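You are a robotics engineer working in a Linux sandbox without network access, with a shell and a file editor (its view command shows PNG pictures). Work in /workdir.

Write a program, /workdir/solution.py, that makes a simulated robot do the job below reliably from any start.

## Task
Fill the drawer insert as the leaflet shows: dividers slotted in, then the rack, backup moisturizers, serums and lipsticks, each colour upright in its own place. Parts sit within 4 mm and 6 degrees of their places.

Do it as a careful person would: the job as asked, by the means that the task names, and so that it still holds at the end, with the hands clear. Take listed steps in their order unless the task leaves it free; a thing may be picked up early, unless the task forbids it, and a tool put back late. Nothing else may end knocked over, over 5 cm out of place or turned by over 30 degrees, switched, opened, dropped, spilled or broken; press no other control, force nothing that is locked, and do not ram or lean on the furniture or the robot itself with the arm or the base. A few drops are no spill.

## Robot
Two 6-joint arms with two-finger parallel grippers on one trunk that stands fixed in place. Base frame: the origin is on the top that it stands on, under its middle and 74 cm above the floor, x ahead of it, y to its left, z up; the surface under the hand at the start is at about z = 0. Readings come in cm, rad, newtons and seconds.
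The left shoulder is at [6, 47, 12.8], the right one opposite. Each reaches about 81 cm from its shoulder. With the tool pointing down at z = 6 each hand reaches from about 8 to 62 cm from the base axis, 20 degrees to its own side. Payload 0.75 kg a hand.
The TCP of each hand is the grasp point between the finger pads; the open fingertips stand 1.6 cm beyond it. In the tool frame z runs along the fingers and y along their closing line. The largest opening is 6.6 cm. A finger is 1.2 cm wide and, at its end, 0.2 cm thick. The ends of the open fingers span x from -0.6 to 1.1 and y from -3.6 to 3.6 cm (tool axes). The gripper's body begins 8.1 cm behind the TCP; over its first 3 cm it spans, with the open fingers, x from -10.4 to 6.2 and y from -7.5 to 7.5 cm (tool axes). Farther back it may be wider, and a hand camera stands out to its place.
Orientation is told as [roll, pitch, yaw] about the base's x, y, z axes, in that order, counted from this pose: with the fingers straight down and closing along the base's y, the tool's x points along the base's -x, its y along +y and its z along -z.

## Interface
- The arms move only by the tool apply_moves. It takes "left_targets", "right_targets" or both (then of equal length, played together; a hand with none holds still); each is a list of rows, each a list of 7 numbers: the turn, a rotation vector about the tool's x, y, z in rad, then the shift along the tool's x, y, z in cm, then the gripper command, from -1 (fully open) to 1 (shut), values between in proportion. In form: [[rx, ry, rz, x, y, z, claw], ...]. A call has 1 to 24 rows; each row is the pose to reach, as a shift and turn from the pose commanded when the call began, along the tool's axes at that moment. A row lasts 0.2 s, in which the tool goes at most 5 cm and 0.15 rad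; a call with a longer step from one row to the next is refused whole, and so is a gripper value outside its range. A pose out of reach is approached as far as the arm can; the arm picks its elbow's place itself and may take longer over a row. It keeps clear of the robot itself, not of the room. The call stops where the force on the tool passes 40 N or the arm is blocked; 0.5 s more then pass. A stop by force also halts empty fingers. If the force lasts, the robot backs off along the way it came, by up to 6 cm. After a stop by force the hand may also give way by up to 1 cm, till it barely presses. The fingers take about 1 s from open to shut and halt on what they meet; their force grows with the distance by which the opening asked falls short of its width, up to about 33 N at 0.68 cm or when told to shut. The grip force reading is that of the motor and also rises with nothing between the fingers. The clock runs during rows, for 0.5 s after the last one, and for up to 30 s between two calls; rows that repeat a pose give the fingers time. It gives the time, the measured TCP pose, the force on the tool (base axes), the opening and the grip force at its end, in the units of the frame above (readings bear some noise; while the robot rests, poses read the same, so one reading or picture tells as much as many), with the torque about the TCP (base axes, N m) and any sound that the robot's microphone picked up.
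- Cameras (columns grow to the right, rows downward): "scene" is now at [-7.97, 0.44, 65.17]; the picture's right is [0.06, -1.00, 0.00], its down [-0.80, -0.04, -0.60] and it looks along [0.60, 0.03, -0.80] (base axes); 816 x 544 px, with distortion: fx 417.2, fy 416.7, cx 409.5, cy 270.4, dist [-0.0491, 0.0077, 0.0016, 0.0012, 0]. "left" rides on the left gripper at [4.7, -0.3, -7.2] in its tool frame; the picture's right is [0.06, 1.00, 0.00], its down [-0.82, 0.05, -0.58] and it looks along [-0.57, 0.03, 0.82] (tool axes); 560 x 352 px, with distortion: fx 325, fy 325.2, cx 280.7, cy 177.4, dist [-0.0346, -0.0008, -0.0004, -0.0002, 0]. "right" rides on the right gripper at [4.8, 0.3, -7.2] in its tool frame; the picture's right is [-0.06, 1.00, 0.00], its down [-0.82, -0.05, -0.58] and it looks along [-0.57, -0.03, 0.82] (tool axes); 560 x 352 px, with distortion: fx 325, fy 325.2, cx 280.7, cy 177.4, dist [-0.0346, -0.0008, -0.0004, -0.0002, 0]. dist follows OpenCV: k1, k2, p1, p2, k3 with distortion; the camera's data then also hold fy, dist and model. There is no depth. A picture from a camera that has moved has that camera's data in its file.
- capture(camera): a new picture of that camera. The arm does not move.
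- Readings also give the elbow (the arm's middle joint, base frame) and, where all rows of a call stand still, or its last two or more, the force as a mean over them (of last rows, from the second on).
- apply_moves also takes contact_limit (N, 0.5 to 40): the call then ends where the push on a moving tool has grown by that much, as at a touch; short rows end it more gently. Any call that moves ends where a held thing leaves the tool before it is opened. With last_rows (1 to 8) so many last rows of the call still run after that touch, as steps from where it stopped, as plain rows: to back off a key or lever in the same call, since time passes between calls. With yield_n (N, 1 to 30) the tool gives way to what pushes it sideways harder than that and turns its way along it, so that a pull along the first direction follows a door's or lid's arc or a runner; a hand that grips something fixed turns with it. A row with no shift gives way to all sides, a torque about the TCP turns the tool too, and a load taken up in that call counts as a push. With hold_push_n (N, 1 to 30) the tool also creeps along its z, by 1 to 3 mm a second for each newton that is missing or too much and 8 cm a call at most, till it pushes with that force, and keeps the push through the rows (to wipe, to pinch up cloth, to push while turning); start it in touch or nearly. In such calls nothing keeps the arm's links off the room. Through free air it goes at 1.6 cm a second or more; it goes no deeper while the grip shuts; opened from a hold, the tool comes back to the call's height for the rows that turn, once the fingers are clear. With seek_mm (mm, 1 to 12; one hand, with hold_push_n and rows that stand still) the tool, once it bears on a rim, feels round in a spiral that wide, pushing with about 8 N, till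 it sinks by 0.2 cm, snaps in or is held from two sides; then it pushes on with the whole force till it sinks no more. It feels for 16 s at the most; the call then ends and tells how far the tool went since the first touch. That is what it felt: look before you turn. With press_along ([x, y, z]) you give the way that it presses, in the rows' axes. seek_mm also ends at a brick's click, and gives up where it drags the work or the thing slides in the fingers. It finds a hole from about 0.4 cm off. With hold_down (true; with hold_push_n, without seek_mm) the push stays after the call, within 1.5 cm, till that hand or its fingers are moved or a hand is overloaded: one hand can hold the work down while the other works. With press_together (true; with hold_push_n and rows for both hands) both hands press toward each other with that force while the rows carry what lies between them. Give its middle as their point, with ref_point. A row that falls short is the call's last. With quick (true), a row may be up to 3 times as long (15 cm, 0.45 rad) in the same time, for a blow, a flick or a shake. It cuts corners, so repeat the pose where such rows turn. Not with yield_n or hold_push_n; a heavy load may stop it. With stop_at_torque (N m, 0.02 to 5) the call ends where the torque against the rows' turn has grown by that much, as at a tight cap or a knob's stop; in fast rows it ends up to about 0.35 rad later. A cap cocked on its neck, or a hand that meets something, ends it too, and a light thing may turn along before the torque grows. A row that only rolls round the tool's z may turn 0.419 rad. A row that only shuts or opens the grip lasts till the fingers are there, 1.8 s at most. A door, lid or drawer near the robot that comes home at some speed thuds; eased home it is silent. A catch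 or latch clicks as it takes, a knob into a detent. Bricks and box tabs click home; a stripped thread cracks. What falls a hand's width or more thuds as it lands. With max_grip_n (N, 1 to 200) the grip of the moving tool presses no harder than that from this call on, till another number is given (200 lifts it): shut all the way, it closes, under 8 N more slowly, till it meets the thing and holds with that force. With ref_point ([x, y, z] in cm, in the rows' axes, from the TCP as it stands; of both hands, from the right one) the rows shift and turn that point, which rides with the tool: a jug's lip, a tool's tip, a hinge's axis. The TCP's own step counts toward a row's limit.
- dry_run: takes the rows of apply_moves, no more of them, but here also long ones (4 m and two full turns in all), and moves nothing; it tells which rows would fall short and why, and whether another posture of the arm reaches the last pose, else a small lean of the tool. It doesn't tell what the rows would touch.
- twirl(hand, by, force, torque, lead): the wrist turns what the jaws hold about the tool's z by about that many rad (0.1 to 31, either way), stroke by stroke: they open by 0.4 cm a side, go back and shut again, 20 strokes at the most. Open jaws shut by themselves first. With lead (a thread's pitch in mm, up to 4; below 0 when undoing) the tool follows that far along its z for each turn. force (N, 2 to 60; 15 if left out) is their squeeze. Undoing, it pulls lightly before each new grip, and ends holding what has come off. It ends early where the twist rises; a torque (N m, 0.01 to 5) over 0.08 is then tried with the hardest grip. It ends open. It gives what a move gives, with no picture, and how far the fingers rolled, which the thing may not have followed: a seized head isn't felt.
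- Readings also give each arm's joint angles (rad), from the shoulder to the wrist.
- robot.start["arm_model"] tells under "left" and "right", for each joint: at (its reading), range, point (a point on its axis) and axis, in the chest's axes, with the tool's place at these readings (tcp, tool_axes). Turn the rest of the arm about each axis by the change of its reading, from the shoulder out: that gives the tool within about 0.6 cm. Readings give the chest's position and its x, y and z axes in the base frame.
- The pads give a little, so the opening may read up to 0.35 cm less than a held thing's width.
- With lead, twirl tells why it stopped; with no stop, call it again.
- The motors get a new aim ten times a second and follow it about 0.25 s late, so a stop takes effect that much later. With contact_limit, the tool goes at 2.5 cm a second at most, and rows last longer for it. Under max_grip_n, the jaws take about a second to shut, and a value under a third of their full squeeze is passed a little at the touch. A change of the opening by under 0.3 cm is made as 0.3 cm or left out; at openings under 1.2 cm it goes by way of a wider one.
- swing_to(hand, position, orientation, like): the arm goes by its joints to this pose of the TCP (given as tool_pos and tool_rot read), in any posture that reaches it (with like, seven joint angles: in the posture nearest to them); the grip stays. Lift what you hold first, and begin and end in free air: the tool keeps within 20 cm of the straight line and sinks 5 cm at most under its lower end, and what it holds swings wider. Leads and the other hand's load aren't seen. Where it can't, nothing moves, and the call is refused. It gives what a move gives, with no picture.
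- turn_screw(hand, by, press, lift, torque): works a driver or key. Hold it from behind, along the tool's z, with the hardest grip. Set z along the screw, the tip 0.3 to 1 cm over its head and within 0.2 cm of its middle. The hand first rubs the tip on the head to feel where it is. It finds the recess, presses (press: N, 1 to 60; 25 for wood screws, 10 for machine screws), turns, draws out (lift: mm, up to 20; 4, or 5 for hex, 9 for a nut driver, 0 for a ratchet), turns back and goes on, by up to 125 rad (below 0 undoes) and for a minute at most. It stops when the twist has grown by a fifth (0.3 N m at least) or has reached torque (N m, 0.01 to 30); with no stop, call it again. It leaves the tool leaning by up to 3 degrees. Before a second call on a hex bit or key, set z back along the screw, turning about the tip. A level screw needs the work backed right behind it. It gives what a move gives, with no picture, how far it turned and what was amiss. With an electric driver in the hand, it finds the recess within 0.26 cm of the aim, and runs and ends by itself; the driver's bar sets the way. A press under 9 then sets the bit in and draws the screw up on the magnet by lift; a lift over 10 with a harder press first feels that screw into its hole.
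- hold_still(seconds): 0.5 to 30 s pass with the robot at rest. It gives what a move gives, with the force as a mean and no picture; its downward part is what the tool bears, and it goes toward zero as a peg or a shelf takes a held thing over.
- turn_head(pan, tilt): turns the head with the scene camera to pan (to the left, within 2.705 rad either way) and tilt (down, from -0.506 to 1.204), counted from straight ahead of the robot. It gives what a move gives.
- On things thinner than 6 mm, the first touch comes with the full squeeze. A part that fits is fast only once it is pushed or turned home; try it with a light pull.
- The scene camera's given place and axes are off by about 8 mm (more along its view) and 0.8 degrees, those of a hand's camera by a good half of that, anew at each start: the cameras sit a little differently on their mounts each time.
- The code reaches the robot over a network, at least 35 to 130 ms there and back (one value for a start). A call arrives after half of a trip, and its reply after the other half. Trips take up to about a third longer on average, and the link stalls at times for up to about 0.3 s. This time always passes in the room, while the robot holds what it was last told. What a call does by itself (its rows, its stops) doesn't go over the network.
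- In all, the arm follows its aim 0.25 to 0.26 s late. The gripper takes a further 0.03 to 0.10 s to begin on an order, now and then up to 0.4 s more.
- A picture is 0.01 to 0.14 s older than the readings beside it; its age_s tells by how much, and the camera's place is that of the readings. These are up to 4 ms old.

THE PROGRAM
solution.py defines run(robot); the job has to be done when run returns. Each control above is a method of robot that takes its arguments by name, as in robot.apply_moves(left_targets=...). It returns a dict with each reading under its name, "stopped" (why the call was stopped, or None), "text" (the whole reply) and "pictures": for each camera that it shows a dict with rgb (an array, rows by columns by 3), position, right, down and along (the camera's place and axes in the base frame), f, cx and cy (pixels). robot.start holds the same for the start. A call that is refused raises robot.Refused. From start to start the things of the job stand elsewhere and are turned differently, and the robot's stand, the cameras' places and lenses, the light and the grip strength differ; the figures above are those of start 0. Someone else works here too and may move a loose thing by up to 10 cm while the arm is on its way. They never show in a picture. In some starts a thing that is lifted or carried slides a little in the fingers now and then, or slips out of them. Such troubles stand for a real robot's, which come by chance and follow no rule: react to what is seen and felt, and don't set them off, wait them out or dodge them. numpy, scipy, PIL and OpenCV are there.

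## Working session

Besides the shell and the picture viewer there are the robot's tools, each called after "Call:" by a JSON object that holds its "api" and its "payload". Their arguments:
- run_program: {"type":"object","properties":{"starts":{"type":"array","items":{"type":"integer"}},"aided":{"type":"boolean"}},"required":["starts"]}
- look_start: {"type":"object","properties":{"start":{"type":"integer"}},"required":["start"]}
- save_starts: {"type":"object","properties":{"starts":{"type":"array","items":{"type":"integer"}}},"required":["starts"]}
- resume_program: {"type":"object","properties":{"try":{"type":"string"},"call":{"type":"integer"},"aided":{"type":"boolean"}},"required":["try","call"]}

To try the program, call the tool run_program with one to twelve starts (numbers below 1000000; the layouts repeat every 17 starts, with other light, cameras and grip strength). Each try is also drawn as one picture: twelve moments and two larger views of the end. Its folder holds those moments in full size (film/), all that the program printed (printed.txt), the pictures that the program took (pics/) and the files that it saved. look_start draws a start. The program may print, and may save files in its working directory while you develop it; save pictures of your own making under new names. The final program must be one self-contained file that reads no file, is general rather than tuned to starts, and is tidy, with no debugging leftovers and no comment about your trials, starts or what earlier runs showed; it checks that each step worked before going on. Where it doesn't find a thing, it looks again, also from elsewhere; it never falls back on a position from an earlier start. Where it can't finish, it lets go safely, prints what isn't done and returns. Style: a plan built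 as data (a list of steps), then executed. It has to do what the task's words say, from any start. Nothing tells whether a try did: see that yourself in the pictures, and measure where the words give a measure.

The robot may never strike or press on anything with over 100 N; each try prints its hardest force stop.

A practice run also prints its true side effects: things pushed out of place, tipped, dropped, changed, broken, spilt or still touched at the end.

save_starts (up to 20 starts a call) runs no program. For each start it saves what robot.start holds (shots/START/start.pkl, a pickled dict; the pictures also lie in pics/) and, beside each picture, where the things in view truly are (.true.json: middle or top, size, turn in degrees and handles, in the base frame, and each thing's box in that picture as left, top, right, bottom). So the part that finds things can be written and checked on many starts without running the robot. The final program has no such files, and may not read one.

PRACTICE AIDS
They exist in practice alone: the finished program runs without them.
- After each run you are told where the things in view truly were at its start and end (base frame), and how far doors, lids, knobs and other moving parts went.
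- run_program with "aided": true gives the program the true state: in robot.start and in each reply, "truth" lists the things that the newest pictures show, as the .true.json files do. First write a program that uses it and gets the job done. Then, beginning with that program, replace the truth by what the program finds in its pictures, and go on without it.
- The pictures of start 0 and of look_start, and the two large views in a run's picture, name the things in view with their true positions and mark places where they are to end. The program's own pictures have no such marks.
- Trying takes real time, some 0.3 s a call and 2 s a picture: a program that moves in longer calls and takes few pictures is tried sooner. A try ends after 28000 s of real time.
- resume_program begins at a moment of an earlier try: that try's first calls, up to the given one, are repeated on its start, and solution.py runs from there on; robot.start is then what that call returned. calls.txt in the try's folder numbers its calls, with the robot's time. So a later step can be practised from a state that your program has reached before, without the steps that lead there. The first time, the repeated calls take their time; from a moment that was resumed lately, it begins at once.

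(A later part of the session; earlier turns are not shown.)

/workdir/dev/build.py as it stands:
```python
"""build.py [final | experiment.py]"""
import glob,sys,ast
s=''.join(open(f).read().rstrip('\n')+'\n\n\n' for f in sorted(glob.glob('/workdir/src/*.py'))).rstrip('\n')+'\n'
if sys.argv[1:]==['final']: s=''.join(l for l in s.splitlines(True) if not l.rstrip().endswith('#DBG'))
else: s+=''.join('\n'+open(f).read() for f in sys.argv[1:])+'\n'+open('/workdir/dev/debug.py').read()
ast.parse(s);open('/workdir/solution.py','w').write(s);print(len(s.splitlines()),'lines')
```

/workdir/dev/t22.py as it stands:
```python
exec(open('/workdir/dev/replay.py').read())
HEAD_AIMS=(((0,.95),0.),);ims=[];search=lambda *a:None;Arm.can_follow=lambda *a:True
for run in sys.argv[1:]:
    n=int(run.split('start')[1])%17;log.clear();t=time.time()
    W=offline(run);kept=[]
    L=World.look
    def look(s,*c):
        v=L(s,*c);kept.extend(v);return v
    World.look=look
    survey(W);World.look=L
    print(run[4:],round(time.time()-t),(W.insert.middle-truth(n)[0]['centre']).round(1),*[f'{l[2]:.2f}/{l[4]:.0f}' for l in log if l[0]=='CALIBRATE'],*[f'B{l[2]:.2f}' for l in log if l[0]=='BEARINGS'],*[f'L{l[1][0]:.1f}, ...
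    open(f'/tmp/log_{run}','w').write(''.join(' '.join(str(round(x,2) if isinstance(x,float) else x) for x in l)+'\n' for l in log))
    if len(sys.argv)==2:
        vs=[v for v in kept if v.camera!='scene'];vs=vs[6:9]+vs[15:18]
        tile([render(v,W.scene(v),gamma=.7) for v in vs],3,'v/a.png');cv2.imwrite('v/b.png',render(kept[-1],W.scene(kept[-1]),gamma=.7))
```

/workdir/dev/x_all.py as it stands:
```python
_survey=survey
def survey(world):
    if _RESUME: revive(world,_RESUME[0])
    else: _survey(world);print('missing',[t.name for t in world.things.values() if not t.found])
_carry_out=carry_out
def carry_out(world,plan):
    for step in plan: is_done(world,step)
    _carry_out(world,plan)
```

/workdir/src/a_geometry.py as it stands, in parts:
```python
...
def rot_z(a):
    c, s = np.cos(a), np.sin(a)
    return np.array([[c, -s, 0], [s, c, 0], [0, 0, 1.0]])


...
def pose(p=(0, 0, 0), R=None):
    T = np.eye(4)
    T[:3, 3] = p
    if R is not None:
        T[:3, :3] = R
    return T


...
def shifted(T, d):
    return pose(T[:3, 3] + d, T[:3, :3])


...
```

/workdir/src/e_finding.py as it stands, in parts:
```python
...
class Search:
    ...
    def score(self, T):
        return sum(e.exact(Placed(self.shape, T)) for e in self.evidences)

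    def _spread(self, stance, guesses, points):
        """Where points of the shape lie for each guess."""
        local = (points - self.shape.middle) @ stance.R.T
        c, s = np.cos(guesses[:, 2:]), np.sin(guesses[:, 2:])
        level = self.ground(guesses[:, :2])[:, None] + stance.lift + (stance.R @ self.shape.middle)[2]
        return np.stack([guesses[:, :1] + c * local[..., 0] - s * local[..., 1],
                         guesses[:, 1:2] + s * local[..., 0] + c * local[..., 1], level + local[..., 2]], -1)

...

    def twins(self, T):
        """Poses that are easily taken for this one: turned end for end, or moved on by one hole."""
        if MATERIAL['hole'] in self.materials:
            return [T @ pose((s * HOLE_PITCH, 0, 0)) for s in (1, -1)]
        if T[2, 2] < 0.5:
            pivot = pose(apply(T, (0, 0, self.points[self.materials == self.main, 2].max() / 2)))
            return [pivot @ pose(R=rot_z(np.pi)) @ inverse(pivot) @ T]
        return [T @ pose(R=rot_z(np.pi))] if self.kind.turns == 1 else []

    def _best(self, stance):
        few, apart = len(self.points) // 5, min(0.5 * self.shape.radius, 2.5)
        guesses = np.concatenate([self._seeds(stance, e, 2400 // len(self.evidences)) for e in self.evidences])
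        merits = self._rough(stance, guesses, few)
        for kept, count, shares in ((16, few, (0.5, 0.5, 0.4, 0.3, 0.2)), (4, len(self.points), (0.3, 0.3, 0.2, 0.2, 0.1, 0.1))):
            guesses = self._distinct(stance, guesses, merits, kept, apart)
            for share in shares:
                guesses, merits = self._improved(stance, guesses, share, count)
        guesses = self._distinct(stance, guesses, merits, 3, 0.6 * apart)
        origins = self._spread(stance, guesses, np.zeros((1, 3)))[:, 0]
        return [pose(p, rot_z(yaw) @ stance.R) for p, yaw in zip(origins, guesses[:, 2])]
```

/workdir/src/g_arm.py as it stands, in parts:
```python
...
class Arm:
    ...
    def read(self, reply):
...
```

```bash
cd /workdir && export OMP_NUM_THREADS=1 && cat src/b_models.py src/b_parts.py src/b_r_things.py
```

```text
# ----------------------------------------------------------------------------
# What the things look like
# ----------------------------------------------------------------------------


def tones(rgb):
    """Log brightness, yellowness and redness: their differences don't depend on the light."""
    r, g, b = np.moveaxis(np.log(np.asarray(rgb, np.float32) + 12), -1, 0)
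    return np.stack([(r + g + b) / 3, (r + g) / 2 - b, r - g], -1)


# The three tones of each material next to the grey mat, and how far they stray.
COLOURS = {
    'unknown': ((0.1, 0.05, 0.03), (0.8, 0.3, 0.25)),
    'table': ((0.35, 0.19, 0.14), (0.18, 0.05, 0.04)),
    'mat': ((0.03, 0.0, 0.0), (0.2, 0.035, 0.025)),
    'wood': ((0.33, 0.31, 0.15), (0.15, 0.05, 0.03)),
    'groove': ((-0.3, 0.4, 0.18), (0.4, 0.12, 0.06)),
    'label': ((-0.25, -0.07, -0.16), (0.2, 0.08, 0.07)),
    'divider': ((0.6, -0.04, -0.02), (0.2, 0.05, 0.03)),
    'holder': ((-0.2, 0.26, 0.15), (0.25, 0.07, 0.05)),
    'rack': ((0.58, -0.01, -0.005), (0.17, 0.04, 0.03)),
    'hole': ((-0.1, 0.01, 0.0), (0.45, 0.06, 0.04)),
    'robot': ((-0.7, -0.06, -0.03), (0.35, 0.07, 0.04)),
    'stand': ((-0.4, -0.15, -0.07), (0.45, 0.13, 0.07)),
    'gold': ((0.2, 0.3, 0.1), (0.3, 0.2, 0.2)),
    'steel': ((0.2, 0.04, 0.02), (0.3, 0.1, 0.07)),
    'rubber': ((0.7, -0.04, -0.02), (0.18, 0.05, 0.04)),
    'white jar': ((0.68, -0.04, -0.02), (0.2, 0.04, 0.03)),
    'blue jar': ((-0.12, -0.58, -0.41), (0.22, 0.16, 0.13)),
    'pink jar': ((0.42, 0.02, 0.27), (0.2, 0.05, 0.06)),
    'green jar': ((-0.02, 0.06, -0.41), (0.22, 0.07, 0.11)),
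    'brown serum': ((-0.25, 0.42, 0.34), (0.22, 0.14, 0.09)),
    'black serum': ((-0.42, -0.03, 0.0), (0.26, 0.045, 0.03)),
    'yellow serum': ((0.1, 0.92, 0.17), (0.22, 0.22, 0.06)),
    'teal serum': ((0.05, -0.3, -0.5), (0.24, 0.13, 0.2)),
    'red lipstick': ((-0.1, 0.37, 0.78), (0.22, 0.12, 0.22)),
    'pink lipstick': ((0.4, -0.01, 0.41), (0.22, 0.07, 0.11)),
    'orange lipstick': ((0.1, 0.75, 0.52), (0.22, 0.2, 0.09)),
    'purple lipstick': ((-0.1, -0.42, 0.31), (0.24, 0.13, 0.1)),
    'black lipstick': ((-0.45, -0.02, 0.0), (0.27, 0.06, 0.04)),
}
MATERIAL = {name: k for k, name in enumerate(COLOURS)}
TONES = np.array([c for c, _ in COLOURS.values()])
TONE_SPREADS = np.array([s for _, s in COLOURS.values()])
TONE_NOISE = np.array([0.025, 0.03, 0.025])
SIDE_SHADE = 0.3
DROP_SHADE = 0.15


def block(material, x, y, z, x_end=None, y_end=None):
    """A box from its ranges. It tapers where other ranges are given for the end of its z range."""
    ends = [(z[0], x, y), (z[1], x_end or x, y_end or y)]
    ends.sort(key=lambda end: end[0])
    corners = [[[(a, b, level) for b in sorted(ys)] for a in sorted(xs)] for level, xs, ys in ends]
    return np.array(corners, float), MATERIAL[material]


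def cone(material, z, radius, end_radius=None, x=0.0, y=0.0):
    """A cylinder or cone along z."""
    return np.array([x, y, z[0], z[1], radius, end_radius or radius], float), MATERIAL[material]


class Shape:
    """A solid made of blocks and cones."""

    GRAIN = 0.12

    def __init__(self, *solids):
        blocks, cones = ([s for s in solids if s[0].ndim == n] for n in (4, 1))
        self.corners = np.array([s[0] for s in blocks]).reshape(-1, 2, 2, 2, 3)
        self.cones = np.array([s[0] for s in cones]).reshape(-1, 6)
        self.block_materials, self.cone_materials = (np.array([s[1] for s in group], int) for group in (blocks, cones))
        self.planes = np.array([self._faces(c) for c in self.corners]).reshape(-1, 6, 4)
        points = list(self.corners.reshape(-1, 3))
        for x, y, z0, z1, r0, r1 in self.cones:
            points += [(x - r0, y - r0, z0), (x + r0, y + r0, z0), (x - r1, y - r1, z1), (x + r1, y + r1, z1)]
        self.low, self.high = np.min(points, 0), np.max(points, 0)
        self.middle, self.radius = (self.low + self.high) / 2, norm(self.high - self.low) / 2
        self._fixed, self._skins = None, {}

    @staticmethod
    def _faces(corners):
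        planes = []
        for axis in range(3):
            for side in (0, 1):
                face = np.take(corners, side, axis)
                normal = unit(np.cross(face[1, 1] - face[0, 0], face[1, 0] - face[0, 1]))
                normal *= np.sign(normal @ (face.mean((0, 1)) - corners.mean((0, 1, 2))))
                planes.append(np.r_[normal, normal @ face[0, 0]])
        return planes

    def _line(self, a, b):
        count = max(1, int(round(norm(b - a) / self.GRAIN)))
        t = (np.arange(count)[:, None] + 0.5) / count
        return a + t * (b - a), np.tile((b - a) / count, (count, 1))

    def _sharp_edges(self):
        for corners in self.corners:
            for axis in range(3):
                for a, b in zip(*np.moveaxis(corners, axis, 0).reshape(2, 4, 3)):
                    if norm(b - a) > 0.25:
                        yield self._line(a, b)
        for x, y, z, r in dict.fromkeys((x, y, z, r) for x, y, *zr in self.cones for z, r in zip(zr[:2], zr[2:])):
            count = max(6, int(2 * np.pi * r / self.GRAIN))
            a = np.arange(count) * 2 * np.pi / count
            yield (np.c_[x + r * np.cos(a), y + r * np.sin(a), z + 0 * a],
                   np.c_[-np.sin(a), np.cos(a), 0 * a] * 2 * np.pi * r / count)

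    def outline(self, eye):
        """Points on all edges and on the flanks as seen from eye, and the step along each."""
        if self._fixed is None:
            self._fixed = tuple(np.concatenate(x) for x in zip(*self._sharp_edges()))
        parts = [self._fixed]
        for x, y, z0, z1, r0, r1 in self.cones:
            level = (r0 + (r1 - r0) * (eye[2] - z0) / (z1 - z0)) / max(np.hypot(eye[0] - x, eye[1] - y), 1e-6)
            if abs(level) < 1 and z1 - z0 > 0.1:
                for a in heading(eye - [x, y, 0]) + np.array([1, -1]) * np.arccos(level):
                    out = np.array([np.cos(a), np.sin(a), 0])
                    parts.append(self._line([x, y, z0] + out * (r0 + 0.004), [x, y, z1] + out * (r1 + 0.004)))
        return tuple(np.concatenate(x) for x in zip(*parts))

    def skin(self, spacing):
        """Points all over the surface."""
        if spacing not in self._skins:
            self._skins[spacing] = self._cover(spacing)
        return self._skins[spacing]

    def _cover(self, spacing):
        def steps(length):
            return np.linspace(0, 1, int(np.ceil(length / spacing)) + 1)

        points = []
        for corners in self.corners:
            grid = corners
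            for axis in range(3):
                a, b = np.moveaxis(grid, axis, 0)
                t = steps(np.linalg.norm(b - a, axis=-1).max())[:, None, None, None]
                grid = np.moveaxis(a + t * (b - a), 0, axis)
            outside = np.ones(grid.shape[:3], bool)
            outside[1:-1, 1:-1, 1:-1] = False
            points.append(grid[outside])
        for x, y, z0, z1, r0, r1 in self.cones:
            rings = [(z0 + t * (z1 - z0), r0 + t * (r1 - r0)) for t in steps(z1 - z0)]
            rings += [(z, t * r) for z, r in ((z0, r0), (z1, r1)) for t in steps(r)[:-1]]
            for z, r in rings:
                a = steps(2 * np.pi * r) * 2 * np.pi
                points.append(np.c_[x + r * np.cos(a), y + r * np.sin(a), z + 0 * a])
        return np.concatenate(points)

    def filling(self, count, random):
        """Points spread through the solids, half of them on their tops, and their materials."""
        points, volumes = [], []
        for corners in self.corners:
            grid = np.repeat(corners[None], count, 0)
            for most in (2, 1, 1):
                share = np.minimum(random.random((count,) + (1,) * (grid.ndim - 2)) * most, 1)
                grid = grid[:, 0] + share * (grid[:, 1] - grid[:, 0])
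            points.append(grid)
            volumes.append(np.prod(np.ptp(corners.reshape(-1, 3), axis=0)))
        for x, y, z0, z1, r0, r1 in self.cones:
            share, a = np.minimum(random.random(count) * 2, 1), random.random(count) * 2 * np.pi
            r = (r0 + share * (r1 - r0)) * np.sqrt(random.random(count))
            points.append(np.c_[x + r * np.cos(a), y + r * np.sin(a), z0 + share * (z1 - z0)])
            volumes.append(np.pi * r0 * r1 * (z1 - z0))
        solid = np.searchsorted(np.cumsum(volumes) / np.sum(volumes), np.arange(1, count + 1) * 0.618034 % 1)
        return np.array(points)[solid, np.arange(count)], np.r_[self.block_materials, self.cone_materials][solid]

    def _hit_blocks(self, origin, rays):
        normals = self.planes[..., :3]
        closing = (rays @ normals.reshape(-1, 3).T).reshape(len(rays), -1, 6)
        closing[np.abs(closing) < 1e-9] = 1e-9
        t = (self.planes[..., 3] - normals @ origin) / closing
        entries = np.where(closing < 0, t, -np.inf)
        enter, leave = entries.max(2), np.where(closing > 0, t, np.inf).min(2)
        enter = np.where((enter <= leave) & (enter > 0), enter, np.inf)
        rows, first = np.arange(len(rays)), enter.argmin(1)
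        return enter[rows, first], self.block_materials[first], normals[first, entries[rows, first].argmax(1)]

    def _hit_cones(self, origin, rays):
        cx, cy, z0, z1, r0, r1 = self.cones.T
        slope = (r1 - r0) / (z1 - z0)
        ox, oy, r = origin[0] - cx, origin[1] - cy, r0 + slope * (origin[2] - z0)
        dx, dy, dz = (rays[:, k, None] for k in range(3))
        dz = np.where(np.abs(dz) < 1e-9, 1e-9, dz)
        a = dx * dx + dy * dy - (slope * dz) ** 2
        a = np.where(np.abs(a) < 1e-12, 1e-12, a)
        b = ox * dx + oy * dy - r * slope * dz
        disc = b * b - a * (ox * ox + oy * oy - r * r)
        side = (-b - np.sqrt(np.maximum(disc, 0))) / a
        z = origin[2] + side * dz
        side = np.where((disc > 0) & (side > 0) & (z >= z0) & (z <= z1), side, np.inf)
        cap = (np.where(dz < 0, z1, z0) - origin[2]) / dz
        inside = (ox + cap * dx) ** 2 + (oy + cap * dy) ** 2 <= np.where(dz < 0, r1, r0) ** 2
        cap = np.where(inside & (cap > 0), cap, np.inf)
        enter = np.minimum(side, cap)
        rows, first = np.arange(len(rays)), enter.argmin(1)
        depth = enter[rows, first]
        at = origin + rays * np.where(np.isfinite(depth), depth, 0)[:, None]
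        outward = unit(np.c_[unit(at[:, :2] - self.cones[first, :2]), -slope[first]])
        on_cap = cap[rows, first] < side[rows, first]
        return depth, self.cone_materials[first], np.where(on_cap[:, None], UP * -np.sign(dz), outward)

    def hits(self, origin, rays):
        """Distance, material and surface normal where the rays meet the blocks, and the cones."""
        if len(self.corners):
            yield self._hit_blocks(origin, rays)
        if len(self.cones):
            yield self._hit_cones(origin, rays)


Placed = namedtuple('Placed', 'shape T')


def cast(scene, origin, rays):
    """What the rays meet first in a list of placed shapes: distance, material, normal and index."""
    n = len(rays)
    depth, material = np.full(n, np.inf), np.full(n, MATERIAL['unknown'])
    normal, owner = np.tile(UP, (n, 1)), np.full(n, -1)
    for index, (shape, T) in enumerate(scene):
        R = T[:3, :3]
        to_middle = apply(T, shape.middle) - origin
        near = np.flatnonzero(to_middle @ to_middle - (rays @ to_middle) ** 2 < shape.radius ** 2)
        if len(near):
            for t, kind, facing in shape.hits((origin - T[:3, 3]) @ R, rays[near] @ R):
                closer = t < depth[near]
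                at = near[closer]
                depth[at], material[at], normal[at], owner[at] = t[closer], kind[closer], facing[closer] @ R.T, index
    return depth, material, normal, owner


# Every part has its origin under its middle. The insert's x points to its back wall.
PAINT = 0.004
RIM, FLOOR, SEAT = 3.7, 0.8, 0.88
OUTER, INNER = (10.3, 14.9), (9.42, 14.0)
GROOVE_DEPTH, GROOVE_HALF = 0.41, 0.237
LONG_GROOVES, SHORT_GROOVES = (2.755, -3.24), (7.1, 0.0, -7.1)
DIVIDER_HALF, DIVIDER_HEIGHT, NOTCH_HALF = 0.21, 2.8, 0.26
LONG_HALF, SHORT_HALF, SHORT_NOTCHES = 14.33, 7.05, (-5.9, 0.1)
RACK_HALF, RACK_HEIGHT, HOLE_PITCH, HOLE_FLOOR = (13.8, 2.32), 4.1, 5.2, 1.33
MAT_HALF, MAT_HEIGHT = (16.3, 43.7), 0.9
HOLDER_HEIGHT, SLOT_HALF = 0.93, 0.3

Holder = namedtuple('Holder', 'holds length slots bars half')
HOLDERS = {'long holder': Holder('long divider', LONG_HALF, (1.72, -1.72), 10.6, 3.45),
           'short holder': Holder('short divider', SHORT_HALF, (3.5, 0.0, -3.5), 4.47, 5.25)}


def insert_shape():
    (X, Y), (x, y), tall, deep = OUTER, INNER, (0.07, RIM), (FLOOR, RIM + PAINT)
    solids = [block('wood', (-x, x), (-y, y), (0.07, FLOOR)), block('label', (-X - 0.03, -X), (-4.82, 4.82), (0.87, 2.96))]
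    for s in (1, -1):
        solids += [block('wood', (s * x, s * X), (-Y, Y), tall), block('wood', (-X, X), (s * y, s * Y), tall)]
        solids += [block('groove', (g - GROOVE_HALF, g + GROOVE_HALF), (s * (y - PAINT), s * (y + GROOVE_DEPTH)), deep)
                   for g in LONG_GROOVES]
    solids += [block('groove', (x - PAINT, x + GROOVE_DEPTH), (g - GROOVE_HALF, g + GROOVE_HALF), deep) for g in SHORT_GROOVES]
    return Shape(*solids)


def divider_shape(half, notches, notches_up):
    halves = [(0.0, DIVIDER_HEIGHT / 2), (DIVIDER_HEIGHT / 2, DIVIDER_HEIGHT)]
    whole, notched = halves if notches_up else halves[::-1]
    ends = [-half] + [x + s * NOTCH_HALF for x in sorted(notches) for s in (-1, 1)] + [half]
    across = (-DIVIDER_HALF, DIVIDER_HALF)
    return Shape(block('divider', (-half, half), across, whole),
                 *[block('divider', span, across, notched) for span in zip(ends[::2], ends[1::2])])


def rack_shape():
    (x, y), z = RACK_HALF, RACK_HEIGHT
    return Shape(block('rack', (-x, x), (-y, y), (0.0, z)),
                 *[cone('hole', (z - 0.05, z + 0.05), 1.13, x=k * HOLE_PITCH) for k in range(-2, 3)])


def jar_shape(paint):
    return Shape(cone(paint, (0.15, 3.0), 2.66), cone(paint, (3.0, 4.7), 2.7), cone(paint, (4.7, 4.8), 2.7, 2.6))


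def serum_shape(paint):
    return Shape(cone(paint, (0.07, 5.1), 1.79), cone(paint, (5.1, 5.8), 1.79, 1.02), cone('steel', (5.8, 7.05), 1.02),
                 cone('rubber', (7.05, 8.45), 0.57), cone('rubber', (8.45, 9.0), 0.57, 0.35))


def lipstick_shape(paint):
    return Shape(cone(paint, (0.0, 2.72), 0.89), cone('gold', (2.72, 3.27), 0.92), cone(paint, (3.27, 7.43), 0.92))


def holder_shape(holder, filled=False):
    ends = [-holder.half] + [y + s * SLOT_HALF for y in sorted(holder.slots) for s in (-1, 1)] + [holder.half]
    bars = [block('holder', (x - 0.8, x + 0.8), span, (0.0, HOLDER_HEIGHT))
            for x in (holder.bars, -holder.bars) for span in zip(ends[::2], ends[1::2])]
    dividers = [block('divider', (-holder.length, holder.length), (y - DIVIDER_HALF, y + DIVIDER_HALF), (0.0, DIVIDER_HEIGHT))
                for y in holder.slots]
    return Shape(*bars, *dividers * filled)


def mat_shape():
    x, y = MAT_HALF
    return Shape(block('mat', (-x, x), (-y, y), (MAT_HEIGHT - 0.1, MAT_HEIGHT)))


# The work place, from the middle of the mat: the table, the leaflet and the bin behind it, and a wall to the left.
TABLE = Shape(block('table', (-41.0, 37.0), (-60.5, 57.5), (-3.0, 0.0)))
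FURNITURE = [Shape(block('unknown', (17.1, 39.0), (6.5, 53.5), (0.0, 28.0), (30.0, 39.0))),
             Shape(block('unknown', (20.6, 42.0), (-63.5, -25.5), (0.0, 13.0), (17.6, 44.0), (-65.5, -21.5)))]
WALL = 58.0
WORK_AREA = np.array([[1.0, -70.0], [64.0, 66.0]])

# The camera's stand and the feet of the arms.
FEET = [Shape(cone('stand', (0.0, 1.5), 5.6), block('stand', (-3.0, 3.5), (-3.2, 3.2), (1.5, 45.0), (-14.0, -8.0)))]
FEET += [Shape(cone('robot', (0.0, 1.2), 11.2, x=6.0, y=y), cone('robot', (1.2, 16.0), 6.3, x=6.0, y=y),
               block('robot', (-13.0, 0.0), (y - 5.5, y + 5.5), (0.0, 9.0))) for y in (47.0, -47.0)]
# A stance is a way to rest on a level surface: the turn from upright, and the origin's height.
Stance = namedtuple('Stance', 'R lift')
UPRIGHT = Stance(np.eye(3), 0.0)


def lying(radius):
    return Stance(rot_y(np.pi / 2), radius)


def flat(half):
    return [Stance(rot_x(s * np.pi / 2), half) for s in (1, -1)]


# build makes the shape from a name; turns counts the yaws that look alike (0 for round things).
Kind = namedtuple('Kind', 'build stances turns')
KINDS = {
    'mat': Kind(lambda name: mat_shape(), [UPRIGHT], 2),
    'insert': Kind(lambda name: insert_shape(), [UPRIGHT], 1),
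    'rack': Kind(lambda name: rack_shape(), [UPRIGHT], 2),
    'long divider': Kind(lambda name: divider_shape(LONG_HALF, SHORT_GROOVES, True), [UPRIGHT], 2),
    'short divider': Kind(lambda name: divider_shape(SHORT_HALF, SHORT_NOTCHES, False), [UPRIGHT], 1),
    'long holder': Kind(lambda name: holder_shape(HOLDERS[name]), [UPRIGHT], 2),
    'short holder': Kind(lambda name: holder_shape(HOLDERS[name]), [UPRIGHT], 2),
    'jar': Kind(jar_shape, [UPRIGHT, lying(2.7)], 0),
    'serum': Kind(serum_shape, [UPRIGHT, lying(1.79)], 0),
    'lipstick': Kind(lipstick_shape, [UPRIGHT, lying(0.92)], 0),
}

# The leaflet's colours, from left to right.
JARS = ('white', 'blue', 'pink', 'green')
SERUMS = ('brown', 'black', 'yellow', 'teal')
LIPSTICKS = ('red', 'pink', 'orange', 'purple', 'black')

# The names and kinds of all things, large ones first.
INVENTORY = ([(kind, kind) for kind in ('mat', 'insert', 'rack')]
             + [(f'{c} jar', 'jar') for c in JARS]
             + [(kind, kind) for kind in HOLDERS] + [(f'long divider {k}', 'long divider') for k in (1, 2)]
             + [(f'short divider {k}', 'short divider') for k in (1, 2, 3)]
             + [(f'{c} serum', 'serum') for c in SERUMS] + [(f'{c} lipstick', 'lipstick') for c in LIPSTICKS])
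```

```bash
cd /workdir && export OMP_NUM_THREADS=1 && python3 - <<'E'
import re
p='src/e_finding.py';s=open(p).read()
s=s.replace("""        origins = self._spread(stance, guesses, np.zeros((1, 3)))[:, 0]
        return [pose(p, rot_z(yaw) @ stance.R) for p, yaw in zip(origins, guesses[:, 2])]""",
"""        origins = self._spread(stance, guesses, np.zeros((1, 3)))[:, 0]
        poses = [pose(p, rot_z(yaw) @ stance.R) for p, yaw in zip(origins, guesses[:, 2])]
        return poses if self.kind.turns else [self._polished(T) for T in poses]""")
s=s.replace("""    def twins(self, T):""","""    def _polished(self, T):
        \"\"\"Moves a pose step by step to where its true outline explains the most.\"\"\"
        merit = self.score(T)[0]
        for _ in range(4):
            around = [shifted(T, (x, y, 0.0)) for x, y in product((-0.5, 0.0, 0.5), repeat=2) if x or y]
            merits = [self.score(other)[0] for other in around]
            if max(merits) <= merit:
                break
            T, merit = around[int(np.argmax(merits))], max(merits)
        return T

    def twins(self, T):""")
open(p,'w').write(s)
E
grep -n "def shifted" -A4 src/a_geometry.py
(python3 -u dev/t22.py 009_start18 008_start0 > /tmp/o1 2>&1 &  python3 -u dev/t22.py 008_start11 008_start10 >/tmp/o2 2>&1; wait; cat /tmp/o1 /tmp/o2)
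```

```text
63:def shifted(T, d):
64-    return pose(T[:3, 3] + d, T[:3, :3])
65-
66-
67-def nudged(T, d):
start18 52 [-0.2 -0.1 -0. ] 0.67/2 0.83/2 0.79/1 0.85/2 0.77/2 0.82/1 B0.80 L0.2,0.007 | black lipstick MISSING
start0 48 [ 0.3 -0.  -0.1] 0.66/2 0.76/1 0.66/1 0.75/2 0.81/1 0.70/1 B0.72 L-0.1,0.002 | 
start11 48 [-0.2  0.2 -0.1] 0.62/2 0.65/2 0.73/2 0.69/2 0.61/1 0.80/1 B0.68 L-0.2,0.063 | 
start10 48 [-0.1 -0.1 -0. ] 0.68/1 0.84/1 0.82/1 0.72/1 0.83/1 0.71/1 B0.77 L0.0,0.005 | blue jar off [ 0.3  0.4 -0.4] tilt 7/21 yaw 0
```

```bash
cd /workdir && cp -r src bak/src_012 && python3 dev/build.py dev/x_all.py
```

```text
2625 lines
```

Call:
{"api": "run_program", "payload": {"starts": [52,61,62,66,51,59]}}

```text
start 52: the program ran to its end; ended at 1611 s after 915 calls; force stops 0; side effects: none; picture: runs/016_start52/film.png
truly, at the start (base frame, cm): drawer insert middle [39.7, 5.4, 2.8], turned -90.0 degrees; long divider middle [25.2, 5.4, 2.3], turned -90.0 degrees; long divider middle [21.8, 5.4, 2.3], turned -90.0 degrees; short divider middle [43.6, -14.1, 2.3], turned 0.0 degrees; short divider middle [43.6, -17.6, 2.3], turned 0.0 degrees; short divider middle [43.6, -21.1, 2.3], turned 0.0 degrees; backup moisturizer middle [37.9, 27.6, 3.3], turned -117.0 degrees; backup moisturizer middle [36.6, 46.6, 3.3], turned 123.0 degrees; backup moisturizer middle [37.7, 36.8, 3.3], turned -81.0 degrees; backup moisturizer middle [47.1, 27.4, 3.3], turned -63.0 degrees; face serum middle [24.1, 34.6, 5.4], turned -1.0 degrees; face serum middle [29.5, 25.4, 5.4], turned -83.0 degrees; face serum middle [46.4, 47.0, 5.4], turned -145.0 degrees; face serum middle [11.0, 23.6, 4.5], turned 17.0 degrees; lipstick rack middle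 [36.9, -34.4, 3.0], turned 0.0 degrees; lipstick middle [15.2, 9.5, 3.7], turned 80.0 degrees
truly, at the end (base frame, cm): drawer insert middle [39.9, 5.3, 2.8], turned -90.0 degrees; long divider middle [36.7, 5.4, 3.2], turned -90.0 degrees; long divider middle [42.7, 5.3, 3.2], turned -90.0 degrees; short divider middle [42.7, 12.5, 3.2], turned -1.0 degrees; short divider middle [42.6, -1.7, 3.2], turned -1.0 degrees; short divider middle [42.6, 5.3, 3.2], turned -1.0 degrees; backup moisturizer middle [46.0, 16.1, 4.2], turned -130.0 degrees; backup moisturizer middle [46.0, 8.9, 4.2], turned 85.0 degrees; backup moisturizer middle [46.0, 1.7, 4.2], turned -114.0 degrees; backup moisturizer middle [46.0, -5.4, 4.2], turned -108.0 degrees; face serum middle [39.7, 16.0, 6.3], turned 38.0 degrees; face serum middle [39.9, 8.8, 6.3], turned -48.0 degrees; face serum middle [39.6, 1.8, 6.3], turned 139.0 degrees; face serum middle [39.6, -5.4, 6.3], turned 100.0 degrees; lipstick rack middle [33.0, 5.3, 3.9], turned 89.0 degrees; lipstick middle [33.3, 15.8, 6.9], turned 113.0 degrees
missing []
The insert is filled.

start 61: the program ran to its end; ended at 1869 s after 998 calls; force stops 0; side effects: none; picture: runs/016_start61/film.png
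truly, at the start (base frame, cm): drawer insert middle [39.7, 5.4, 2.8], turned -90.0 degrees; long divider middle [25.2, 5.4, 2.3], turned -90.0 degrees; long divider middle [21.8, 5.4, 2.3], turned -90.0 degrees; short divider middle [43.6, -14.1, 2.3], turned 0.0 degrees; short divider middle [43.6, -17.6, 2.3], turned 0.0 degrees; short divider middle [43.6, -21.1, 2.3], turned 0.0 degrees; backup moisturizer middle [37.9, 27.6, 3.3], turned -117.0 degrees; backup moisturizer middle [31.8, 50.3, 3.1], turned -116.0 degrees; backup moisturizer middle [37.7, 36.8, 3.3], turned -81.0 degrees; backup moisturizer middle [47.1, 27.4, 3.3], turned -63.0 degrees; face serum middle [12.9, 28.7, 1.8], turned -92.0 degrees; face serum middle [29.5, 25.4, 5.4], turned -83.0 degrees; face serum middle [22.6, 48.8, 5.4], turned -140.0 degrees; face serum middle [8.2, 12.3, 4.5], turned 164.0 degrees; lipstick rack middle [36.9, -34.4, 3.0], turned 0.0 degrees; lipstick middle [15.8, 1.4, 3.7], turned -25.0 degrees
truly, at the end (base frame, cm): drawer insert middle [40.0, 5.3, 2.8], turned -90.0 degrees; long divider middle [36.8, 5.3, 3.2], turned -90.0 degrees; long divider middle [42.8, 5.3, 3.2], turned -90.0 degrees; short divider middle [42.6, 12.4, 3.2], turned 0.0 degrees; short divider middle [42.7, -1.8, 3.2], turned 0.0 degrees; short divider middle [42.6, 5.3, 3.2], turned 0.0 degrees; backup moisturizer middle [46.1, 16.1, 4.2], turned -120.0 degrees; backup moisturizer middle [46.2, 8.9, 4.2], turned 157.0 degrees; backup moisturizer middle [46.3, 1.6, 4.2], turned -112.0 degrees; backup moisturizer middle [46.3, -5.3, 4.2], turned -101.0 degrees; face serum middle [39.9, 16.0, 6.3], turned 34.0 degrees; face serum middle [39.9, 8.9, 6.3], turned -50.0 degrees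; face serum middle [39.6, 1.9, 6.3], turned 164.0 degrees; face serum middle [39.4, -5.4, 6.3], turned 98.0 degrees; lipstick rack middle [32.9, 5.2, 3.9], turned 90.0 degrees; lipstick middle [33.0, 15.6, 6.9], turned 13.0 degrees
missing []
blue jar: there is no room to grasp the blue jar so
blue jar: no clear way for the left arm
blue jar: no clear way for the left arm
brown serum: the left arm has no room to get there
brown serum: the left arm has no room to get there
The insert is filled.

start 62: the program ran to its end; ended at 1811 s after 964 calls; force stops 0; side effects: none; picture: runs/016_start62/film.png
truly, at the start (base frame, cm): drawer insert middle [36.3, 4.6, 3.2], turned -89.0 degrees; long divider middle [25.2, 5.4, 2.3], turned -90.0 degrees; long divider middle [21.8, 5.4, 2.3], turned -90.0 degrees; short divider middle [43.6, -14.1, 2.3], turned 0.0 degrees; short divider middle [43.6, -17.6, 2.3], turned 0.0 degrees; short divider middle [43.6, -21.1, 2.3], turned 0.0 degrees; backup moisturizer middle [37.9, 27.6, 3.3], turned -117.0 degrees; backup moisturizer middle [46.7, 48.3, 3.3], turned 32.0 degrees; backup moisturizer middle [37.7, 36.8, 3.3], turned -81.0 degrees; backup moisturizer middle [26.0, 48.4, 3.3], turned -117.0 degrees; face serum middle [21.5, 28.1, 5.4], turned 6.0 degrees; face serum middle [29.5, 25.4, 5.4], turned -83.0 degrees; face serum middle [35.1, 47.4, 5.4], turned 122.0 degrees; face serum middle [20.8, 40.8, 5.4], turned -128.0 degrees; lipstick rack middle [36.9, -34.4, 3.0], turned 0.0 degrees; lipstick middle [15.0, -7.6, 0.9], turned -88.0 degrees
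truly, at the end (base frame, cm): drawer insert middle [39.8, 4.1, 2.8], turned -90.0 degrees; long divider middle [36.6, 4.1, 3.2], turned -90.0 degrees; long divider middle [42.6, 4.1, 3.2], turned -90.0 degrees; short divider middle [42.5, 11.2, 3.2], turned 0.0 degrees; short divider middle [42.5, 4.1, 3.2], turned 0.0 degrees; short divider middle [42.5, -3.0, 3.2], turned 0.0 degrees; backup moisturizer middle [45.9, 14.9, 4.2], turned -136.0 degrees; backup moisturizer middle [46.0, 7.6, 4.2], turned 41.0 degrees; backup moisturizer middle [46.0, 0.5, 4.2], turned -108.0 degrees; backup moisturizer middle [46.0, -6.5, 4.2], turned 105.0 degrees; face serum middle [39.8, 14.7, 6.3], turned 47.0 degrees; face serum middle [39.6, 7.6, 6.3], turned -50.0 degrees; face serum middle [39.5, 0.6, 6.3], turned 92.0 degrees; face serum middle [39.8, -6.6, 6.3], turned 37.0 degrees; lipstick rack middle [32.9, 4.0, 3.9], turned 89.0 degrees; lipstick middle [33.1, 14.5, 6.9], turned 168.0 degrees
missing []
green jar: no clear way for the left arm
green jar: no clear way for the left arm
The insert is filled.

start 66: the program ran to its end; ended at 2072 s after 1081 calls; force stops 0; side effects: none; picture: runs/016_start66/film.png
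truly, at the start (base frame, cm): drawer insert middle [38.0, 3.1, 2.8], turned -91.0 degrees; long divider middle [25.2, 0.4, 2.3], turned -90.0 degrees; long divider middle [21.8, 0.4, 2.3], turned -90.0 degrees; short divider middle [43.6, -19.1, 2.3], turned 0.0 degrees; short divider middle [43.6, -22.6, 2.3], turned 0.0 degrees; short divider middle [43.6, -26.1, 2.3], turned 0.0 degrees; backup moisturizer middle [37.9, 22.6, 3.3], turned -117.0 degrees; backup moisturizer middle [45.8, 28.2, 3.3], turned 130.0 degrees; backup moisturizer middle [37.7, 31.8, 3.3], turned -81.0 degrees; backup moisturizer middle [29.3, 43.2, 3.3], turned -119.0 degrees; face serum middle [10.8, 14.1, 4.5], turned -72.0 degrees; face serum middle [29.5, 20.4, 5.4], turned -83.0 degrees; face serum middle [44.0, 39.9, 5.4], turned -27.0 degrees; face serum middle [12.4, 33.9, 1.8], turned 84.0 degrees; lipstick rack middle [21.4, -33.0, 3.0], turned -176.0 degrees; lipstick middle [14.8, -11.4, 0.9], turned 99.0 degrees
truly, at the end (base frame, cm): drawer insert middle [38.4, 3.0, 2.8], turned -91.0 degrees; long divider middle [35.2, 3.1, 3.2], turned 89.0 degrees; long divider middle [41.2, 2.9, 3.2], turned -91.0 degrees; short divider middle [41.3, 10.0, 3.2], turned -1.0 degrees; short divider middle [41.1, 2.9, 3.2], turned -1.0 degrees; short divider middle [41.0, -4.1, 3.2], turned -1.0 degrees; backup moisturizer middle [44.7, 13.7, 4.2], turned -135.0 degrees; backup moisturizer middle [44.8, 6.5, 4.2], turned 134.0 degrees; backup moisturizer middle [44.6, -0.9, 4.2], turned -103.0 degrees; backup moisturizer middle [44.4, -7.8, 4.2], turned -136.0 degrees; face serum middle [38.3, 13.5, 6.3], turned -8.0 degrees; face serum middle [38.2, 6.4, 6.3], turned 2.0 degrees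; face serum middle [37.9, -0.5, 6.3], turned -35.0 degrees; face serum middle [12.4, 33.9, 1.8], turned 84.0 degrees; lipstick rack middle [31.5, 3.1, 3.9], turned -91.0 degrees; lipstick middle [31.7, 13.5, 6.9], turned -126.0 degrees
missing []
short divider: not in sight where it was: pink jar
short divider: the short divider 2 has shifted too far in the fingers
short divider: the short divider 2 has shifted too far in the fingers
teal serum: the left arm has no room to get there
teal serum: the left arm has no room to get there
teal serum: neither hand can get at the teal serum
teal serum: neither hand can get at the teal serum
teal serum: neither hand can get at the teal serum
teal serum: neither hand can get at the teal serum
teal serum: neither hand can get at the teal serum
teal serum: neither hand can get at the teal serum
teal serum: neither hand can get at the teal serum
teal serum: the left arm has no room to get there
teal serum: the left arm has no room to get there
teal serum: neither hand can get at the teal serum
teal serum: neither hand can get at the teal serum
teal serum: neither hand can get at the teal serum
teal serum: neither hand can get at the teal serum
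teal serum: neither hand can get at the teal serum
teal serum: neither hand can get at the teal serum
teal serum: neither hand can get at the teal serum
Not done: teal serum

start 51: the program ran to its end; ended at 1816 s after 1046 calls; force stops 0; side effects: none; picture: runs/016_start51/film.png
truly, at the start (base frame, cm): drawer insert middle [39.7, 5.4, 2.8], turned -90.0 degrees; long divider middle [25.2, 5.4, 2.3], turned -90.0 degrees; long divider middle [21.8, 5.4, 2.3], turned -90.0 degrees; short divider middle [43.6, -14.1, 2.3], turned 0.0 degrees; short divider middle [43.6, -17.6, 2.3], turned 0.0 degrees; short divider middle [43.6, -21.1, 2.3], turned 0.0 degrees; backup moisturizer middle [35.3, 29.7, 3.3], turned -59.0 degrees; backup moisturizer middle [35.9, 39.2, 3.3], turned -147.0 degrees; backup moisturizer middle [42.0, 47.9, 3.3], turned -84.0 degrees; backup moisturizer middle [24.0, 45.5, 3.3], turned 75.0 degrees; face serum middle [11.9, 31.0, 1.8], turned 88.0 degrees; face serum middle [29.5, 25.4, 5.4], turned -83.0 degrees; face serum middle [34.6, 48.8, 5.4], turned -82.0 degrees; face serum middle [21.3, 38.8, 5.4], turned -89.0 degrees; lipstick rack middle [34.4, -38.0, 3.0], turned 30.0 degrees; lipstick middle [12.9, -0.7, 3.7], turned 45.0 degrees
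truly, at the end (base frame, cm): drawer insert middle [40.0, 5.4, 2.8], turned -90.0 degrees; long divider middle [36.8, 5.5, 3.2], turned -90.0 degrees; long divider middle [42.8, 5.4, 3.2], turned -90.0 degrees; short divider middle [42.7, 12.6, 3.2], turned -1.0 degrees; short divider middle [42.7, 5.4, 3.2], turned 0.0 degrees; short divider middle [42.7, -1.6, 3.2], turned 0.0 degrees; backup moisturizer middle [46.1, 16.2, 4.2], turned -79.0 degrees; backup moisturizer middle [46.1, 9.0, 4.2], turned -169.0 degrees; backup moisturizer middle [46.3, 1.8, 4.2], turned -129.0 degrees; backup moisturizer middle [46.2, -5.3, 4.2], turned 119.0 degrees; face serum middle [39.8, 16.1, 6.3], turned -124.0 degrees; face serum middle [39.9, 9.0, 6.3], turned -33.0 degrees; face serum middle [39.8, 1.8, 6.3], turned -104.0 degrees; face serum middle [39.8, -5.3, 6.3], turned 101.0 degrees; lipstick rack middle [33.2, 5.5, 3.9], turned 90.0 degrees; lipstick middle [33.4, 15.9, 6.9], turned 76.0 degrees
missing ['short holder']
rack: not in sight where it was: pink jar
brown serum: the left arm has no room to get there
brown serum: the left arm has no room to get there
The insert is filled.

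start 59: the program ran to its end; ended at 1598 s after 936 calls; force stops 0; side effects: none; picture: runs/016_start59/film.png
truly, at the start (base frame, cm): drawer insert middle [39.7, 5.4, 2.8], turned -90.0 degrees; long divider middle [25.2, 5.4, 2.3], turned -90.0 degrees; long divider middle [21.8, 5.4, 2.3], turned -90.0 degrees; short divider middle [43.6, -14.1, 2.3], turned 0.0 degrees; short divider middle [43.6, -17.6, 2.3], turned 0.0 degrees; short divider middle [43.6, -21.1, 2.3], turned 0.0 degrees; backup moisturizer middle [44.3, 29.8, 3.3], turned -60.0 degrees; backup moisturizer middle [46.9, 36.6, 3.3], turned -99.0 degrees; backup moisturizer middle [37.7, 36.8, 3.3], turned -81.0 degrees; backup moisturizer middle [41.2, 47.1, 3.3], turned -36.0 degrees; face serum middle [27.9, 37.3, 5.4], turned 77.0 degrees; face serum middle [35.1, 26.3, 5.4], turned 85.0 degrees; face serum middle [25.1, 48.4, 5.4], turned -1.0 degrees; face serum middle [12.6, 16.4, 4.5], turned -87.0 degrees; lipstick rack middle [31.4, -40.6, 2.8], turned -163.0 degrees; lipstick middle [14.8, 5.7, 1.0], turned 92.0 degrees
truly, at the end (base frame, cm): drawer insert middle [39.9, 5.3, 2.8], turned -90.0 degrees; long divider middle [36.8, 5.4, 3.2], turned -90.0 degrees; long divider middle [42.7, 5.4, 3.2], turned -90.0 degrees; short divider middle [42.6, 12.4, 3.2], turned 0.0 degrees; short divider middle [42.6, -1.7, 3.2], turned 0.0 degrees; short divider middle [42.6, 5.3, 3.2], turned 0.0 degrees; backup moisturizer middle [46.3, 15.7, 4.2], turned -46.0 degrees; backup moisturizer middle [45.9, 9.0, 4.2], turned -72.0 degrees; backup moisturizer middle [46.2, 1.7, 4.2], turned -117.0 degrees; backup moisturizer middle [46.2, -5.3, 4.2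], turned -54.0 degrees; face serum middle [40.0, 16.0, 6.3], turned 96.0 degrees; face serum middle [39.7, 8.9, 6.3], turned 110.0 degrees; face serum middle [39.8, 1.9, 6.3], turned -31.0 degrees; face serum middle [39.8, -5.4, 6.3], turned -62.0 degrees; lipstick rack middle [32.9, 5.4, 3.9], turned -90.0 degrees; lipstick middle [32.9, 15.9, 6.9], turned -94.0 degrees
missing []
The insert is filled.
```

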